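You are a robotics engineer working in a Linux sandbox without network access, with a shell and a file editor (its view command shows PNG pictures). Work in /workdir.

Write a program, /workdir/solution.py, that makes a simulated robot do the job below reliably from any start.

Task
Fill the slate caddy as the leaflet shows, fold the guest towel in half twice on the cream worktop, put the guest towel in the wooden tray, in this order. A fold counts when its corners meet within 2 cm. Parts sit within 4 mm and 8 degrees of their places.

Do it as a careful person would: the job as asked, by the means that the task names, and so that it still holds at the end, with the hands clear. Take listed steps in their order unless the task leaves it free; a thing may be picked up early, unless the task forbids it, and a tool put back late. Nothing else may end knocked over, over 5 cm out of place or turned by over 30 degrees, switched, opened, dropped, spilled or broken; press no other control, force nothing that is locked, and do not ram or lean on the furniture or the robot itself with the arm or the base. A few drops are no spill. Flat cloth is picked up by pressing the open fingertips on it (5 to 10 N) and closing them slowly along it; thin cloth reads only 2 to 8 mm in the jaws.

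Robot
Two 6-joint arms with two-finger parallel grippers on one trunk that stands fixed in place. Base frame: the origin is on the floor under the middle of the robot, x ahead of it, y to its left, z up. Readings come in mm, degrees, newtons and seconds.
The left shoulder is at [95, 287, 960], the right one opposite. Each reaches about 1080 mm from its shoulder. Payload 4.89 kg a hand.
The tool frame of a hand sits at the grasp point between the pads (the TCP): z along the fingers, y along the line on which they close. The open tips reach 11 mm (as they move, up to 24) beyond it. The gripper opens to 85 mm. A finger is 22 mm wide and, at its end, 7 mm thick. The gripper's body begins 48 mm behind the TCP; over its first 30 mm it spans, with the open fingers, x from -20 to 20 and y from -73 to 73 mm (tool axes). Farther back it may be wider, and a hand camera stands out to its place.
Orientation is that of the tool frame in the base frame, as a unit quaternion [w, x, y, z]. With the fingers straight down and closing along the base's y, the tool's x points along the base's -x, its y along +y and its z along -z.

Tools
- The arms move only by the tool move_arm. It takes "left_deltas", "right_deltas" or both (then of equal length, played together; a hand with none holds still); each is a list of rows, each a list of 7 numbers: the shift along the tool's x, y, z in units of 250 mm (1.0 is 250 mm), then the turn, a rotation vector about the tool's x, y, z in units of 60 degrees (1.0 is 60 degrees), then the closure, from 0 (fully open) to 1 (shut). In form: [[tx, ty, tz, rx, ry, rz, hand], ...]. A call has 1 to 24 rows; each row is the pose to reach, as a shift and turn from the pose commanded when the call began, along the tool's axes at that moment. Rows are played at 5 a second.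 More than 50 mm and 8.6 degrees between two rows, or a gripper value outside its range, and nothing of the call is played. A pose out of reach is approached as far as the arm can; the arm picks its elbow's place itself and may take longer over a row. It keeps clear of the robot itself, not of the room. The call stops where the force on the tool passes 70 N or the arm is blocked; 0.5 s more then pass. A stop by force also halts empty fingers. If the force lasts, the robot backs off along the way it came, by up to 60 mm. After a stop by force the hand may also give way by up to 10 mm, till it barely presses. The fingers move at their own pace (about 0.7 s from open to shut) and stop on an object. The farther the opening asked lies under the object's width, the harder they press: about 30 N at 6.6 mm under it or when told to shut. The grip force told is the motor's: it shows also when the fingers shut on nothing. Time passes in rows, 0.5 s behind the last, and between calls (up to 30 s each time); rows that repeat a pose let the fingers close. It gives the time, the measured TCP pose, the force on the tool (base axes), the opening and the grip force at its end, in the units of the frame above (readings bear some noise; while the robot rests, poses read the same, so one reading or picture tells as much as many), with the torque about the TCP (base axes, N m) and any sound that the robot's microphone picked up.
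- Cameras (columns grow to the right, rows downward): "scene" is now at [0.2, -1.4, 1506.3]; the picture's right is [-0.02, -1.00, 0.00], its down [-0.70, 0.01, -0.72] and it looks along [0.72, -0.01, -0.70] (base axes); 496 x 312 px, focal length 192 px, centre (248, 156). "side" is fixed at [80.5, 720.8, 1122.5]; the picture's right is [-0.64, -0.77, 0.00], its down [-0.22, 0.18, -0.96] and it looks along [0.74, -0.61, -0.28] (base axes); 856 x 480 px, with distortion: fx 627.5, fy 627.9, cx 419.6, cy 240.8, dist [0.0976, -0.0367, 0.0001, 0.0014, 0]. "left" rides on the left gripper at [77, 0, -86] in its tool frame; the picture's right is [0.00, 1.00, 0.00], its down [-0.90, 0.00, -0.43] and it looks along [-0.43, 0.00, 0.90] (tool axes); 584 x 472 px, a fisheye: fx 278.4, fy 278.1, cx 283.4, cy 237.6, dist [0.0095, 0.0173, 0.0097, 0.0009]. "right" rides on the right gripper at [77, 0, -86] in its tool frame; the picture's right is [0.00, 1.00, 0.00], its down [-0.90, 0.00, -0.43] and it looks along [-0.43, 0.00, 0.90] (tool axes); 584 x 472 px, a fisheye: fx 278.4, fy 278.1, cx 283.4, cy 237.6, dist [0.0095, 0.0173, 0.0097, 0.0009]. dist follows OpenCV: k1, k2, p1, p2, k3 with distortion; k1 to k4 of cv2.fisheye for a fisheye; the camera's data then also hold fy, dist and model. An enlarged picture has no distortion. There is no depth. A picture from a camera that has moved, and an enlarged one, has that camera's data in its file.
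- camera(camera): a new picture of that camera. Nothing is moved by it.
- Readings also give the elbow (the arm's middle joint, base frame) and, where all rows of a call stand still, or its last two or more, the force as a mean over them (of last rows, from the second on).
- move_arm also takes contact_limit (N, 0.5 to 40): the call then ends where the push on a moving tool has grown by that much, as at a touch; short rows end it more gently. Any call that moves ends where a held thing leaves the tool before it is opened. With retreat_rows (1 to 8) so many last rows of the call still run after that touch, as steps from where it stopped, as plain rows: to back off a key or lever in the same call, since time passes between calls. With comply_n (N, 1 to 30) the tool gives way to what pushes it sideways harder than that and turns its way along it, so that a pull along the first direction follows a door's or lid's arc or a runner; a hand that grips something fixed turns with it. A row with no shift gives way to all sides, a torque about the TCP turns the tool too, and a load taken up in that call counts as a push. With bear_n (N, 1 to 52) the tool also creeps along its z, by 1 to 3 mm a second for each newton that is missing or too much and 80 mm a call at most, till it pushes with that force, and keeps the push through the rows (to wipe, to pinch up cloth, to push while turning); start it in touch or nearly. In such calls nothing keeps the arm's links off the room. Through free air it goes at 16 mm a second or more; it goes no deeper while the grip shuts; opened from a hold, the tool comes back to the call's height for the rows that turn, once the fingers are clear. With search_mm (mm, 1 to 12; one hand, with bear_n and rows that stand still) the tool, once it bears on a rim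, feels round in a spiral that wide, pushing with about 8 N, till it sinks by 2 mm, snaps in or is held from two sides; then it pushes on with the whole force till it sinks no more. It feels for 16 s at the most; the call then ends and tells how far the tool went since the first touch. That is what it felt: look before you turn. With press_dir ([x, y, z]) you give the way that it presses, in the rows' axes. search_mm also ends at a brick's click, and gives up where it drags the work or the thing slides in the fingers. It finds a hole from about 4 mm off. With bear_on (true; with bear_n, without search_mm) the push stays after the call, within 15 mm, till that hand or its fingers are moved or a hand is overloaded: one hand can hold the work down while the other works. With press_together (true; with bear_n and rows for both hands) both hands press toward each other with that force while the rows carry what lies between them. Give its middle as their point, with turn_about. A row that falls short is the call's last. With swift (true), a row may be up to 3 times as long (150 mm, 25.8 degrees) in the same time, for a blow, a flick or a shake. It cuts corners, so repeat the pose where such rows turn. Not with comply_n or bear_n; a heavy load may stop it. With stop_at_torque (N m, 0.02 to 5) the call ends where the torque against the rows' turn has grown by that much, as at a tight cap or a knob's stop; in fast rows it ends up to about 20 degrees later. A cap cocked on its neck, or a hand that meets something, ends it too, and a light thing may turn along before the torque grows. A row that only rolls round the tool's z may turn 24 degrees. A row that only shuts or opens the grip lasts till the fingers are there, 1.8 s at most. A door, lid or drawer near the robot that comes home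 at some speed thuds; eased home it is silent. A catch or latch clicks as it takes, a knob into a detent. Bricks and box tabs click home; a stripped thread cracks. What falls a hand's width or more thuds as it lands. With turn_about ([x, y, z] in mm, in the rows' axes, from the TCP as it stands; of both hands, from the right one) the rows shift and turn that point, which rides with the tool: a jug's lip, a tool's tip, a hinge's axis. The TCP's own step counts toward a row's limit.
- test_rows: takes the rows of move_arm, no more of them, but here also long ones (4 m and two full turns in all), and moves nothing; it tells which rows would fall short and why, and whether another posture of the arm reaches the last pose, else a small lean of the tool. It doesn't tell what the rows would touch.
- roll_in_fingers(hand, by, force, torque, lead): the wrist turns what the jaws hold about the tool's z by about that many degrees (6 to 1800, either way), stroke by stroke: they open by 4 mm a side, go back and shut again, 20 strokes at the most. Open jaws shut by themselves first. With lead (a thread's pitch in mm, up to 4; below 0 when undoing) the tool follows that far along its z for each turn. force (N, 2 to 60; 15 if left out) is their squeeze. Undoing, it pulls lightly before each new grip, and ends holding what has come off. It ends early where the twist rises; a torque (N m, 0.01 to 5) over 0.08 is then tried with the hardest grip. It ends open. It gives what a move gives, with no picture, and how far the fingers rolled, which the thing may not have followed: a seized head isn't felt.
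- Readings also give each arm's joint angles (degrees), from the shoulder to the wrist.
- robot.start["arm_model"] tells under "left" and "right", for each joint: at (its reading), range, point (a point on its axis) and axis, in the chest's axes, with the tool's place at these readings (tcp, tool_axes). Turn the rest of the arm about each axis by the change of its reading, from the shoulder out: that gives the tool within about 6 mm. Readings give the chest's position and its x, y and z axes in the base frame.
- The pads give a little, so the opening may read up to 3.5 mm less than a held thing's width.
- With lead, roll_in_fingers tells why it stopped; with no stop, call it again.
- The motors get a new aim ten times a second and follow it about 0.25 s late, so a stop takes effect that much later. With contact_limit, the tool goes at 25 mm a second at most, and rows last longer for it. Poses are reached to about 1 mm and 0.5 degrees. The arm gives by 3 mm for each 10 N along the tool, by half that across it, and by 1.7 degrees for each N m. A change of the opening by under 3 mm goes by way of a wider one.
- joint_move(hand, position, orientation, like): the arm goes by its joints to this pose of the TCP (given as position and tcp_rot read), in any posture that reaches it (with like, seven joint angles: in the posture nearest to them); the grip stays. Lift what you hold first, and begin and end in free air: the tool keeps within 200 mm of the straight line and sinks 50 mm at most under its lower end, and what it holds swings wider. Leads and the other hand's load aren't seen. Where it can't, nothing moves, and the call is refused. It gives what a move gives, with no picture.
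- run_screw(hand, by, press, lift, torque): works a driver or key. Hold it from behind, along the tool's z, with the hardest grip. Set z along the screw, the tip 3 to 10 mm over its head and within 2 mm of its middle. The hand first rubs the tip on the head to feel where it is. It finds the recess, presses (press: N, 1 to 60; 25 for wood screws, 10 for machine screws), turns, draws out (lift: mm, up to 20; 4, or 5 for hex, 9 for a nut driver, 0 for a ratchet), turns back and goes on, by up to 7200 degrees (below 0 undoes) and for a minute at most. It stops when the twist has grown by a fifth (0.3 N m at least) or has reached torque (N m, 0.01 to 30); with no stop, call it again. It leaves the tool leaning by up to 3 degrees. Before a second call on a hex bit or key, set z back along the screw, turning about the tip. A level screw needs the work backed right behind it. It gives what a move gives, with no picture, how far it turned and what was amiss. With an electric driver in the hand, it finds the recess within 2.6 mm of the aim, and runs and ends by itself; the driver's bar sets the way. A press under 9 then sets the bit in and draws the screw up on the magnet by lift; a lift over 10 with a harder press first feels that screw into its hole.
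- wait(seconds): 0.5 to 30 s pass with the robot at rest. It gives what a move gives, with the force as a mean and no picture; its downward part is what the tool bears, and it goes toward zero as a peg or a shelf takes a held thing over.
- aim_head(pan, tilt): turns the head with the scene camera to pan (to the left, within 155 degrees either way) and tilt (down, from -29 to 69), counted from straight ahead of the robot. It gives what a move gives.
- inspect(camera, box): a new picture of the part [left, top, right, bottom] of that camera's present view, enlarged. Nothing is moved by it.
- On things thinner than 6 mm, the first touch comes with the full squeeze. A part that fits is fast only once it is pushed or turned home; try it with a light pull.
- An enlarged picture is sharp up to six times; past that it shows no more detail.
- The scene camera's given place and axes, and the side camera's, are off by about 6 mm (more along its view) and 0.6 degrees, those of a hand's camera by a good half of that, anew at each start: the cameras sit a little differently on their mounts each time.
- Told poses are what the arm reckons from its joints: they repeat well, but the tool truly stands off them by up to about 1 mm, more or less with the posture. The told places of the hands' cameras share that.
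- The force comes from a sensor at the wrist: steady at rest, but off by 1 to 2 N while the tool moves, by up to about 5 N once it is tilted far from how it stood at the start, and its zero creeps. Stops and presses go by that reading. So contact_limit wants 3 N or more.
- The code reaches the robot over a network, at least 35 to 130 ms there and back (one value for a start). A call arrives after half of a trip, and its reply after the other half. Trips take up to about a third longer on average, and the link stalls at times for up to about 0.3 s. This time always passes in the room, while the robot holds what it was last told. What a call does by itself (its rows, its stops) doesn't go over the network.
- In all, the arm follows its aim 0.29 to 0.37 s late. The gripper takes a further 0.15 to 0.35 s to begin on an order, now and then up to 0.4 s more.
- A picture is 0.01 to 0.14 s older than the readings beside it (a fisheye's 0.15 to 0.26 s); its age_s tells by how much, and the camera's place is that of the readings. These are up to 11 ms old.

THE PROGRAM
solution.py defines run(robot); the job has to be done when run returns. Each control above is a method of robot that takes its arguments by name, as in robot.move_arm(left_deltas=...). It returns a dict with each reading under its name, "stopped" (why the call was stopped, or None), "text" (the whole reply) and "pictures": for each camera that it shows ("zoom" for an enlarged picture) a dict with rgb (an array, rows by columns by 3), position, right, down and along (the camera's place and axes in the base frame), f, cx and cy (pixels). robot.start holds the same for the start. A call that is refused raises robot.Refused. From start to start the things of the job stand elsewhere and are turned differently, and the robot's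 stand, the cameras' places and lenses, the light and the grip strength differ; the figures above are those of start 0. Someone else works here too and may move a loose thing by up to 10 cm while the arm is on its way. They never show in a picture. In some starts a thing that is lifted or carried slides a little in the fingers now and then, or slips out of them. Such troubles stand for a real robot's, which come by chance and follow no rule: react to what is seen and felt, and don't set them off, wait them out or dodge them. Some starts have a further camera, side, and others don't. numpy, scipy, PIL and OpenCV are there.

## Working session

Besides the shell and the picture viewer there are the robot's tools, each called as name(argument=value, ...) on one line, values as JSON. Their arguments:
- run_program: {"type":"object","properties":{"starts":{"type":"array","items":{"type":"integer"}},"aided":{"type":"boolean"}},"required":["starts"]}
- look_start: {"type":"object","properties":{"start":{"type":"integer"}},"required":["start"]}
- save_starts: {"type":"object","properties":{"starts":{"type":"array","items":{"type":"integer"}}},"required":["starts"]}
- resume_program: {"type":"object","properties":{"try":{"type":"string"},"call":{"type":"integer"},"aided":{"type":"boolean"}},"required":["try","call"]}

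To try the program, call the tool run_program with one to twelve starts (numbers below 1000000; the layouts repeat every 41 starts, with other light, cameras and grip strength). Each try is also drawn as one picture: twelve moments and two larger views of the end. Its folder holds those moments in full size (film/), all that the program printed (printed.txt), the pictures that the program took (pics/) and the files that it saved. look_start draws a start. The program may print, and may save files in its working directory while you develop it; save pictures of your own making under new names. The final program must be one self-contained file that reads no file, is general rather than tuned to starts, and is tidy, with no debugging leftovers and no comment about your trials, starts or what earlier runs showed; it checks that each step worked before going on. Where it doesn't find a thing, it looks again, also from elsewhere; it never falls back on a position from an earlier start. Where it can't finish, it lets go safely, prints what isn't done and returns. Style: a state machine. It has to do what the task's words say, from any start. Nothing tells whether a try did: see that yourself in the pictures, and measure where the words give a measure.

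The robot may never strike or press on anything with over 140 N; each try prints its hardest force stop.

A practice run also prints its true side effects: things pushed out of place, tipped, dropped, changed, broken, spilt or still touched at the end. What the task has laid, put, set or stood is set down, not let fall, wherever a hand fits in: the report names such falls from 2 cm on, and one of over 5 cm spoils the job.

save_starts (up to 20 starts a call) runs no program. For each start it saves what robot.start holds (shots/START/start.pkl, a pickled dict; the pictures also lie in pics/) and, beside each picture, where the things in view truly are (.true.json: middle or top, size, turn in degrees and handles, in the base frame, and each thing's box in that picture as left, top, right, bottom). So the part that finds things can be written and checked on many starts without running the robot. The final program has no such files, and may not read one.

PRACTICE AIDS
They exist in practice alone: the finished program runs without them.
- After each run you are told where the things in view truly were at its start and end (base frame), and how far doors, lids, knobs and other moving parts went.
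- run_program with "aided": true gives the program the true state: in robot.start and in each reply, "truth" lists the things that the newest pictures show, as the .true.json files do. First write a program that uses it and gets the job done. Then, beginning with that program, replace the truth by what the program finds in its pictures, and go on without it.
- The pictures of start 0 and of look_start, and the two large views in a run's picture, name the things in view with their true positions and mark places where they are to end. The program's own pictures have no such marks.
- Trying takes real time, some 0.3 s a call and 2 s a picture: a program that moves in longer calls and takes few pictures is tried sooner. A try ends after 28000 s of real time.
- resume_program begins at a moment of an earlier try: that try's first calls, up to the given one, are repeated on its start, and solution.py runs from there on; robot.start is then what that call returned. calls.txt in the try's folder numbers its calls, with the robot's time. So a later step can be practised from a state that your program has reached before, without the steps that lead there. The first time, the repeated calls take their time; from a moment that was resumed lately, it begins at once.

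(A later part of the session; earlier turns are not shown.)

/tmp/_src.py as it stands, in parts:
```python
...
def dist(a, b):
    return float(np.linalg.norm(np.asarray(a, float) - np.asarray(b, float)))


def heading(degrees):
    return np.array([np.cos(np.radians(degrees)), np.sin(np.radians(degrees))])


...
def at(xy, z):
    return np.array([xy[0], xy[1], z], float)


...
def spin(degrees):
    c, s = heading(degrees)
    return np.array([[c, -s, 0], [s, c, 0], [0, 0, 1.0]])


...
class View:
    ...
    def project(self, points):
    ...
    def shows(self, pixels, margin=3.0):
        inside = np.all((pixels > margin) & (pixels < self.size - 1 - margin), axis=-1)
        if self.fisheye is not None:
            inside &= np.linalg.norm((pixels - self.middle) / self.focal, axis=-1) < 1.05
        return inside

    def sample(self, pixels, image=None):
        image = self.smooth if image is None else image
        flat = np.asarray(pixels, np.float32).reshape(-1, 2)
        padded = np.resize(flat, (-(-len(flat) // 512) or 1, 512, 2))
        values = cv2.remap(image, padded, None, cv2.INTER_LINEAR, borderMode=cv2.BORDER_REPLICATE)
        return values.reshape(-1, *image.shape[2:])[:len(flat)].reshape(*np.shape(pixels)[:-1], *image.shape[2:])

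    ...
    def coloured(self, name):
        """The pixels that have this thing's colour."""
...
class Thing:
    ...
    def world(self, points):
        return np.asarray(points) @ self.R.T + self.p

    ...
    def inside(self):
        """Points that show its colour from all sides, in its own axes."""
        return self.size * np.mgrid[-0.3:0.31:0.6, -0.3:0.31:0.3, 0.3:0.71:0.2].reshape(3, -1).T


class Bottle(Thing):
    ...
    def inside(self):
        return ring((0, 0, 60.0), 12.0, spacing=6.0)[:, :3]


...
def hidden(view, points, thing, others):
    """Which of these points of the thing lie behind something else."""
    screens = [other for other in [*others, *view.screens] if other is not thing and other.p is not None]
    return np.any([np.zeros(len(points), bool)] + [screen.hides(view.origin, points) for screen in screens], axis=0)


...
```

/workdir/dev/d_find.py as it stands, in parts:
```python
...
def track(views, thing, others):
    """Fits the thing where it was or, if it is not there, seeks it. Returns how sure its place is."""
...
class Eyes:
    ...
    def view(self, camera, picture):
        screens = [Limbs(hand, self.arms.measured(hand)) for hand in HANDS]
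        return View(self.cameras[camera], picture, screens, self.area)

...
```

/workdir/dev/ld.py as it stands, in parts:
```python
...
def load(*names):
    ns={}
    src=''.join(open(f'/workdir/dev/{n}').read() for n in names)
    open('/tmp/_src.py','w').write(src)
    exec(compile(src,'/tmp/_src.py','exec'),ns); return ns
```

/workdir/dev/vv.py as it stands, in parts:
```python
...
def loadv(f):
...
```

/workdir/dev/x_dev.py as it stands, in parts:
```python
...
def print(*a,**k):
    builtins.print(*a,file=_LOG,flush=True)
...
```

View /workdir/out/m.png

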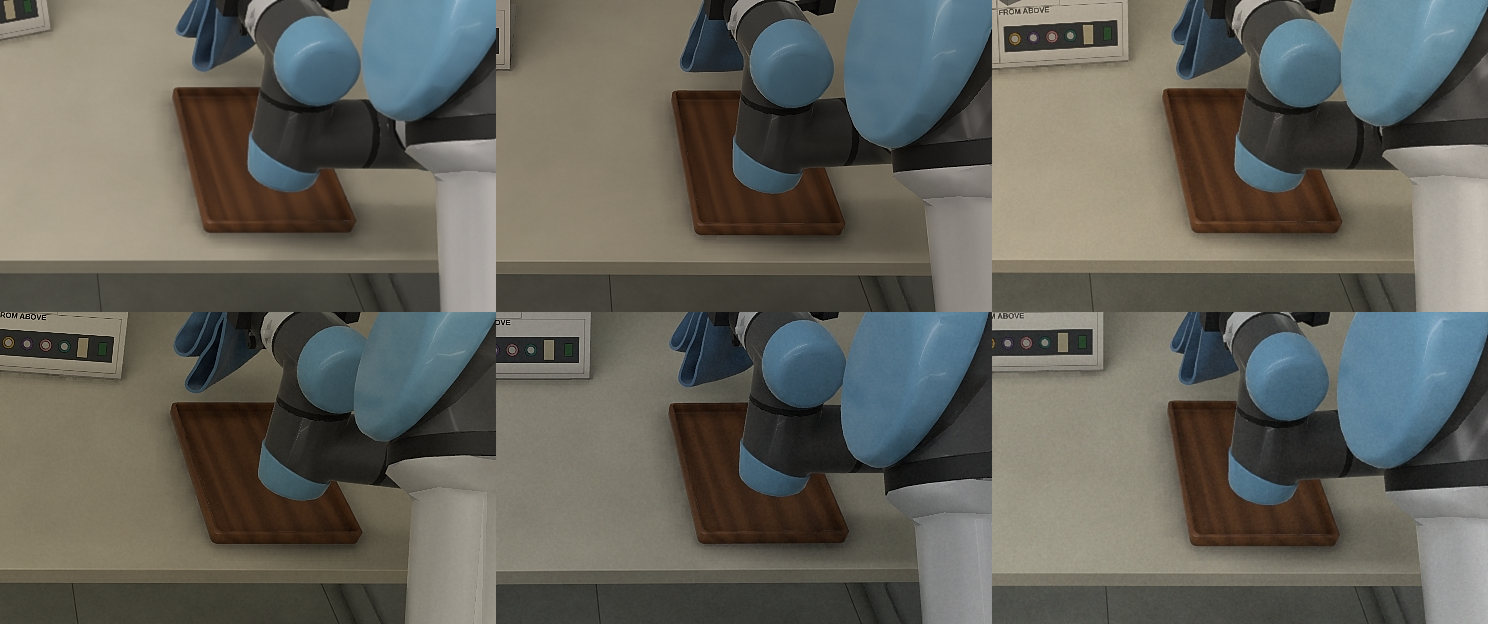

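```bash
cd /workdir; cat dev/d_find.py; grep -n "class Tray" -A32 dev/c_shapes.py; grep -n "class Match" -A62 dev/c_shapes.py
```

```text
# ----------------------------------------------------------------------------
# Finding things
# ----------------------------------------------------------------------------

SURE, LIKELY = 0.78, 0.6


def grown(mask, pixels):
    disc = cv2.getStructuringElement(cv2.MORPH_ELLIPSE, (2 * abs(pixels) + 1,) * 2)
    return (cv2.dilate if pixels > 0 else cv2.erode)(mask.astype(np.uint8), disc) > 0


def patches(mask, join=2):
    """The pixels (column, row) of each patch in a mask, the largest first."""
    labels, count = ndimage.label(grown(mask, join))
    sizes = np.bincount(labels[mask], minlength=count + 1)
    return [np.argwhere((labels == k) & mask)[:, ::-1] for k in np.argsort(-sizes)[:12] if k and sizes[k]]


def covered(view, things):
    """The pixels within the outlines of these things."""
    mask = np.zeros(view.rgb.shape[:2], np.uint8)
    for thing in things:
        outline = view.project(thing.world(thing.edges(thing.own(view.origin))[:, :3]))
        cv2.fillConvexPoly(mask, cv2.convexHull(np.clip(outline, -2000, 4000).astype(np.int32)), 1)
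    return grown(mask, 3)


def hints(view, thing, others):
    """Patches of pixels that hint at the thing's place: its colour or, for the soap, corners on the bare worktop."""
    known = [other for other in others if other is not thing and other.p is not None]
    colour = view.coloured(thing.name) & view.work_area
    if thing.name != "soap":
        colour &= ~covered(view, [other for other in known if TINTS[other.name] == TINTS[thing.name]])
        return patches(grown(grown(colour, -1), 1), join=3 if thing.large else 5)[:8]
    field = view.edge_field * (grown(grown(colour, 1), -3) & ~covered(view, known))[..., None]
    strength = np.linalg.norm(field, axis=2, keepdims=True)
    radius = 14 / view.grain(view.on_level(view.middle, TABLE_Z + 40))
    corners = (cv2.GaussianBlur(strength ** 2, (0, 0), radius)
               - np.linalg.norm(cv2.GaussianBlur(field * strength, (0, 0), radius), axis=2))
    peaks = np.argwhere((corners == ndimage.maximum_filter(corners, int(3 * radius))) & (corners > 0.01))
    return [peak[None, ::-1] for peak in sorted(peaks, key=lambda peak: -corners[tuple(peak)])[:8]]


def search(view, field, colour, thing, spot, turns, step):
    """Tries the thing at these orientations all round a spot. Returns the best (score, xy, axes) for each."""
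    shifts = np.mgrid[-42:43:step, -42:43:step, 0:1].reshape(3, -1).T[:, None]
    guesses = []
    for R in turns:
        thing.rest(spot, R)
        thing.rest(2 * spot - thing.world(thing.inside()).mean(axis=0)[:2], R)
        edges = thing.edges(thing.own(view.origin))
        edges = edges[::max(1, len(edges) // 50)]
        points = thing.world(edges[:, :3])
        ways, lengths = normals(view, points, edges[:, 3:] @ R.T)
        scores = np.sum(view.sample(view.project(points + shifts), field) * doubled(ways), axis=2) @ lengths
        filled = view.sample(view.project(thing.world(thing.inside()) + shifts), colour).mean(axis=1)
        scores *= np.minimum(filled + 0.2, 0.7) / (0.7 * lengths.sum())
        guesses.append((scores.max(), (thing.middle + shifts[scores.argmax(), 0])[:2], R))
    return sorted(guesses, key=lambda guess: -guess[0])


def likeness(view, thing, others):
    """How much of the thing's inside has its colour, counting what is in view."""
    points = thing.world(thing.inside())
    pixels = view.project(points)
    open_to_view = view.shows(pixels) & ~hidden(view, points, thing, others)
    colour = view.sample(pixels[open_to_view], view.coloured(thing.name).astype(np.float32))
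    return float((colour.sum() + 0.5) / (len(colour) + 1))


def follow(views, thing, others, fitter=refit, least=0.15):
    """Fits the thing from where it is thought to rest. Returns how well the views bear it out, up to 1.

    The mark is lowered where less than the share least of the thing is in view.
    """
    twist = 1e-3 if isinstance(thing, Bottle) and thing.standing else 5.0
    _, matches = fitter([(view, thing) for view in views], slider(thing), (5.0, 5.0, twist), others=others)
    shares = np.array([match.share_in_view for match in matches])
    marks = [match.support() * min(1.0, 0.2 + likeness(match.view, thing, others) / 0.4) for match in matches]
    return float(shares @ marks / max(shares.sum(), least))


def orientations(thing, stance, spots):
    """The orientations to try; a large thing lies nearly along the spots of its colour."""
    if thing.large:
        _, sides, angle = cv2.minAreaRect(spots)
        angle += 90 * ((sides[1] > sides[0]) != (thing.size[1] > thing.size[0]))
        yaws = [angle + flip + off for flip in (0, 180) for off in np.arange(-6, 7, 1.5) if 100 < max(sides) < 500]
    elif isinstance(thing, Bottle):
        yaws = [0.0] if stance[2, 2] > 0.9 else np.arange(0, 360, 8)
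    else:
        yaws = np.arange(0, 180, 7.5)
    return [spin(yaw) @ stance for yaw in yaws]


def guesses(view, thing, others, way):
    """Likely places (xy, axes) of the thing, a few for each hint; its x points roughly along way, if that is given."""
    colour = view.coloured(thing.name).astype(np.float32)
    clues = hints(view, thing, others)
    if thing.p is not None and view.shows(view.project(thing.middle)):
        clues.insert(0, view.project(thing.world(thing.inside())))
    for pixels in clues:
        found = []
        for stance in thing.stances():
            thing.rest((0, 0), stance)
            level = thing.world(thing.inside())[:, 2].mean()
            spots = view.on_level(pixels, level)[:, :2].astype(np.float32)
            spot = np.array(cv2.minAreaRect(spots)[0])
            grain = view.grain(at(spot, level))
            step = max(2.5, 1.5 * grain)
            field = cv2.GaussianBlur(view.edge_field, (0, 0), 0.3 * step / grain)
            turns = [R for R in orientations(thing, stance, spots) if way is None or R[:, 0] @ way > 0]
            best = search(view, field, colour, thing, spot, turns, step)
            found += [(xy, R) for score, xy, R in best[:12 if thing.large else 4] if score > 0.15]
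        yield found


def find(views, thing, others, way=None):
    """Seeks the thing all over the views and leaves it at the best place. Returns how sure that is, up to 1."""
    best, sure = (0.0, thing.p, thing.R), 0.0
    for view in views:
        _, thing.p, thing.R = best
        for places in guesses(view, thing, others, way):
            for xy, R in places:
                thing.rest(xy, R)
                trust = follow(views, thing, others, fit, least=0.5)
                merit = trust * (1.0 if thing.standing else 0.85)
                if merit > best[0]:
                    best, sure = (merit, thing.p, thing.R), trust
            if sure > 0.85:
                break
    _, thing.p, thing.R = best
    return sure


def track(views, thing, others):
    """Fits the thing where it was or, if it is not there, seeks it. Returns how sure its place is."""
    before = thing.p, thing.R
    best = (follow(views, thing, others, least=0.4) if thing.p is not None else 0.0, thing.p, thing.R)
    if best[0] < (0.93 if thing.large else SURE):
        thing.p, thing.R = before
        trust = find(views, thing, others, thing.R[:, 0] if thing.large and thing.p is not None else None)
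        if trust > best[0] + 0.02:
            best = (trust, thing.p, thing.R)
    thing.p, thing.R = best[1:] if best[0] >= LIKELY else before
    return best[0]


def worktop_area(view):
    """The corners of the part of the worktop that is within the work area."""
    grid = np.mgrid[500:1000:2, WORK_AREA[0, 1]:WORK_AREA[1, 1]:2, TABLE_Z:TABLE_Z + 1][..., 0].transpose(1, 2, 0)
    pixels = view.project(grid)
    bare = view.shows(pixels) & (view.sample(pixels, view.coloured("worktop").astype(np.float32)) > 0.5)
    cells = patches(grown(grown(bare, -3), 3), join=0)
    if not cells or len(cells[0]) < 40000:
        raise Trouble("the worktop is not in view")
    x, y = grid[cells[0][:, 1], cells[0][:, 0], :2].T
    return np.array([[np.percentile(x, 1.5) - 5, y.min()], [WORK_AREA[1, 0], y.max()]])


def mosaic(pictures):
    """Joins enlarged pictures that were taken from one place."""
    scale = np.array([pictures[0]["f"] / picture["f"] for picture in pictures])
    corners = -scale[:, None] * [(picture["cx"], picture["cy"]) for picture in pictures]
    sizes = scale[:, None] * [picture["rgb"].shape[1::-1] for picture in pictures]
    low = corners.min(axis=0)
    size = np.floor((corners + sizes).max(axis=0) - low).astype(int)
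    rgb = np.zeros((size[1], size[0], 3), np.uint8)
    for picture, k, corner in zip(pictures, scale, corners):
        shift = corner - low + (k - 1) / 2
        cv2.warpAffine(picture["rgb"], np.array([[k, 0, shift[0]], [0, k, shift[1]]]), tuple(size), rgb,
                       cv2.INTER_NEAREST if k == 1 and not np.any(shift % 1) else cv2.INTER_LINEAR, cv2.BORDER_TRANSPARENT)
    return dict(pictures[0], rgb=rgb, cx=-low[0], cy=-low[1])


class Eyes:
    """Takes pictures as views."""

    def __init__(self, robot, arms):
        self.robot, self.arms = robot, arms
        self.cameras = {name: Camera() for name in ("scene", *HANDS)}
        self.wide, self.area = None, WORK_AREA

    def view(self, camera, picture):
        screens = [Limbs(hand, self.arms.measured(hand)) for hand in HANDS]
        return View(self.cameras[camera], picture, screens, self.area)

    def hand(self, hand):
        return self.view(hand, self.robot.camera(camera=hand)["pictures"][hand])

    def aim_head(self, pan, tilt):
        self.robot.aim_head(pan=pan, tilt=tilt)
        self.wide = self.view("scene", self.robot.camera(camera="scene")["pictures"]["scene"])

    def enlarge(self, middle, width):
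        size = self.wide.size * min(1.0, max(width / self.wide.size[0], 1 / 6))
        low = np.clip(middle - size / 2, 0, self.wide.size - size).astype(int)
        box = [*low.tolist(), *(low + size.astype(int)).tolist()]
        return self.robot.inspect(camera="scene", box=box)["pictures"]["zoom"]

    def zoom(self, p, width):
        """The head's view of a place, so many mm wide."""
        depth = (p - self.wide.origin) @ self.wide.axes[:, 2]
        return self.view("scene", self.enlarge(self.wide.project(p), width * self.wide.focal[0] / depth))

    def worktop(self):
        """The head's view of the whole work area."""
        width = 0.62 * self.wide.focal[0]
        right, left = (self.wide.project([700.0, y, TABLE_Z + 40]) for y in WORK_AREA[:, 1])
        row = self.wide.project([830.0, 0.0, TABLE_Z + 20])[1]
        columns = np.linspace(left[0] + width / 2, right[0] - width / 2, int((right[0] - left[0]) / (width - 4)) + 1)
        return self.view("scene", mosaic([self.enlarge(np.array([column, row]), width) for column in columns]))
190:class Tray(Thing):
191-    FLOOR = 6.0
192-
193-    def __init__(self):
194-        super().__init__("tray", (270.0, 190.0, 22.0))
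195-
196-    def stances(self):
197-        return [np.eye(3)]
198-
199-    def edges(self, eye):
200-        rim, foot = box_edges(self.size, eye, 3.0), box_edges(self.size, eye, 5.5)
201-        return np.vstack([rim[rim[:, 2] > 15], foot[foot[:, 2] < 6]])
202-
203-
204-class Leaflet(Thing):
205-    """A sheet that leans back, with a dark strip that shows the filled caddy from above."""
206-
207-    STRIP, RINGS = ((-9.0, 30.0), (-193.0, 71.0)), (-116.0, -86.0, -56.0, -26.0)
208-
209-    def __init__(self):
210-        super().__init__("leaflet", (193.0, 420.0, 265.0))
211-
212-    def on_sheet(self, y, height):
213-        back, up = heading(62.0)
214-        return np.stack(np.broadcast_arrays(height * back - self.size[0] / 2, y, height * up), axis=-1)
215-
216-    def stances(self):
217-        return [np.eye(3)]
218-
219-    def room(self, points):
220-        return np.maximum(super().room(points), (self.own(points) - self.on_sheet(0, 0)) @ turn([0, -62, 0])[:, 2])
221-
222-    def edges(self, eye):
283:class Match:
284-    """The picture's edges that lie within reach (pixels) of a thing's edges."""
285-
286-    def __init__(self, view, thing, reach, others=()):
287-        self.view, self.thing = view, thing
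288-        edges = thing.edges(thing.own(view.origin))
289-        points = thing.world(edges[:, :3])
290-        pixels = view.project(points)
291-        open_to_view = view.shows(pixels) & ~hidden(view, points, thing, others)
292-        self.normals, self.lengths = normals(view, points, edges[:, 3:] @ thing.R.T)
293-        self.share_in_view = self.lengths[open_to_view].sum() / self.lengths.sum()
294-        self.points, pixels, self.normals, self.lengths = (
295-            values[open_to_view] for values in (edges[:, :3], pixels, self.normals, self.lengths))
296-        steps = np.arange(-reach - 1.5, reach + 1.51, 0.5)
297-        sideways = self.normals[:, None, ::-1] * (1, -1)
298-        profiles = sum(view.sample(pixels[:, None] + steps[:, None] * self.normals[:, None] + k * sideways)
299-                       for k in (-1.5, 0, 1.5)) / 3
300-        slopes = np.linalg.norm(profiles[:, 4:] - profiles[:, :-4], axis=2) / (np.linalg.norm(profiles[:, 2:-2], axis=2).mean(axis=1, keepdims=True) + 30)
301-        peaks = (slopes[:, 1:-1] >= slopes[:, :-2]) & (slopes[:, 1:-1] >= slopes[:, 2:])
302-        steps = steps[3:-3]
303-        best = np.argmax(peaks * np.sqrt(slopes[:, 1:-1]) * np.exp(-0.5 * (steps / reach) ** 2), axis=1)
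304-        rows = np.arange(len(best))
305-        before, peak, after = (slopes[rows, best + k] for k in range(3))
306-        offsets = steps[best] + 0.25 * (before - after) / np.minimum(before - 2 * peak + after, -1e-6)
307-        self.weights = self.lengths * peaks[rows, best] * np.clip((peak - 0.015) / 0.06, 0, 1)
308-        self.targets = pixels + np.where(self.weights > 0, offsets, 0)[:, None] * self.normals
309-
310-    def misfit(self):
311-        return np.sum((self.view.project(self.thing.world(self.points)) - self.targets) * self.normals, axis=1)
312-
313-    def snugness(self):
314-        """The share of the edges in view that lie on the picture's to a fraction of a pixel."""
315-        return float(self.weights @ np.exp(-self.misfit() ** 2) / max(self.lengths.sum(), 10.0))
316-
317-    def support(self):
318-        """The share of the edges in view that the picture bears out."""
319-        seen = self.view.sample(self.view.project(self.thing.world(self.points)), self.view.edge_field)
320-        borne_out = np.clip(np.sum(seen * doubled(self.normals), axis=1) / 0.5, -0.3, 1.0)
321-        return float(borne_out @ self.lengths / max(self.lengths.sum(), 10.0))
322-
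323-
324-def fit(pairs, place, spread, reaches=(4.0, 2.5, 1.5, 1.5), others=()):
325-    """Finds the numbers x for which place(x) lays the things of the (view, thing) pairs on their edges.
326-
327-    spread tells how large each number is expected to be. Returns x and the matches.
328-    """
329-    spread = np.asarray(spread, float)
330-    x = np.zeros(len(spread))
331-
332-    def misfit(values):
333-        place(values)
334-        return np.concatenate([match.misfit() for match in matches])
335-
336-    for reach in reaches:
337-        place(x)
338-        matches = [Match(view, thing, reach, others) for view, thing in pairs]
339-        strength = np.concatenate([match.weights for match in matches])
340-        now = misfit(x)
341-        slopes = np.column_stack([(misfit(x + 0.01 * step) - now) / 0.01 for step in np.diag(spread)])
342-        change = np.zeros(len(x))
343-        for tolerance in reach * np.array([1.0, 0.7, 0.5, 0.35, 0.3, 0.3]):
344-            weights = strength / (1 + ((now + slopes @ change) / tolerance) ** 2) ** 2
345-            change = -np.linalg.solve((slopes.T * weights) @ slopes + np.eye(len(x)),
```

```bash
cd /workdir; python3 - <<'E'
import re
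p='dev/d_find.py'; s=open(p).read()
s=s.replace('''    """How much of the thing's inside has its colour, counting what is in view."""
    points = thing.world(thing.inside())
    pixels = view.project(points)
    open_to_view = view.shows(pixels) & ~hidden(view, points, thing, others)
''','''    """How much of the thing's inside has its colour, counting what is in view and not under the towel."""
    points = thing.world(thing.inside())
    pixels = view.project(points)
    open_to_view = view.shows(pixels) & ~hidden(view, points, thing, others)
    open_to_view &= view.sample(pixels, view.coloured("towel").astype(np.float32)) < 0.5
''')
open(p,'w').write(s)
E
cat > /tmp/trk.py <<'E'
from vv import *
rng=np.random.default_rng(0)
for s in (4,5,9,11,12,40):
    seen=False
    for f in sorted(glob.glob(f'/workdir/runs/031_start{s}/v*.pkl')):
        d=pickle.load(open(f,'rb'))
        if d['tag']=='in': seen=True; P=d['things']['tray']
        if d['tag']=='over' or seen and d['tag']=='stock':
            v,T,d=loadv(f); tr=T['tray']; true=np.array(d['truth']['towel tray']['centre']) if 'centre' in d['truth']['towel tray'] else None
            if d['tag']=='over': P=d['things']['tray']
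            out=[]
            for k in range(5):
                a=rng.uniform(0,360); tr.p=P[0]+(k>0)*at(heading(a)*rng.uniform(20,100),0); tr.R=spin((k>0)*rng.uniform(-15,15))@P[1]
                t=track([v],tr,[x for x in T.values() if x.p is not None]); out.append(f'{t:.2f}/{dist(tr.p,P[0]):.0f}')
            print(s,d['tag'],*out)
            if seen: break
E
dev/py /tmp/trk.py
```

```text
4 over 1.00/0 1.00/0 1.00/0 1.00/0 1.00/0
4 stock 1.00/1 0.94/12 0.94/12 0.94/12 0.94/12
5 over 1.00/0 0.90/22 1.00/0 0.97/8 1.00/0
5 stock 1.00/1 0.77/43 0.77/43 0.92/8 0.90/7
9 over 1.00/0 1.00/0 1.00/0 1.00/0 1.00/0
9 stock 0.86/8 0.85/19 0.86/8 0.86/8 0.86/8
11 over 1.00/0 1.00/0 1.00/0 0.98/8 1.00/0
11 stock 0.76/43 0.76/43 0.76/43 0.76/43 0.76/43
12 over 1.00/0 1.00/0 0.97/5 1.00/0 1.00/0
12 stock 0.82/0 0.98/5 0.74/41 0.74/41 0.74/41
40 over 1.00/0 1.00/0 1.00/0 1.00/0 1.00/0
40 stock 0.82/1 0.95/4 0.92/5 0.76/43 0.76/43
```

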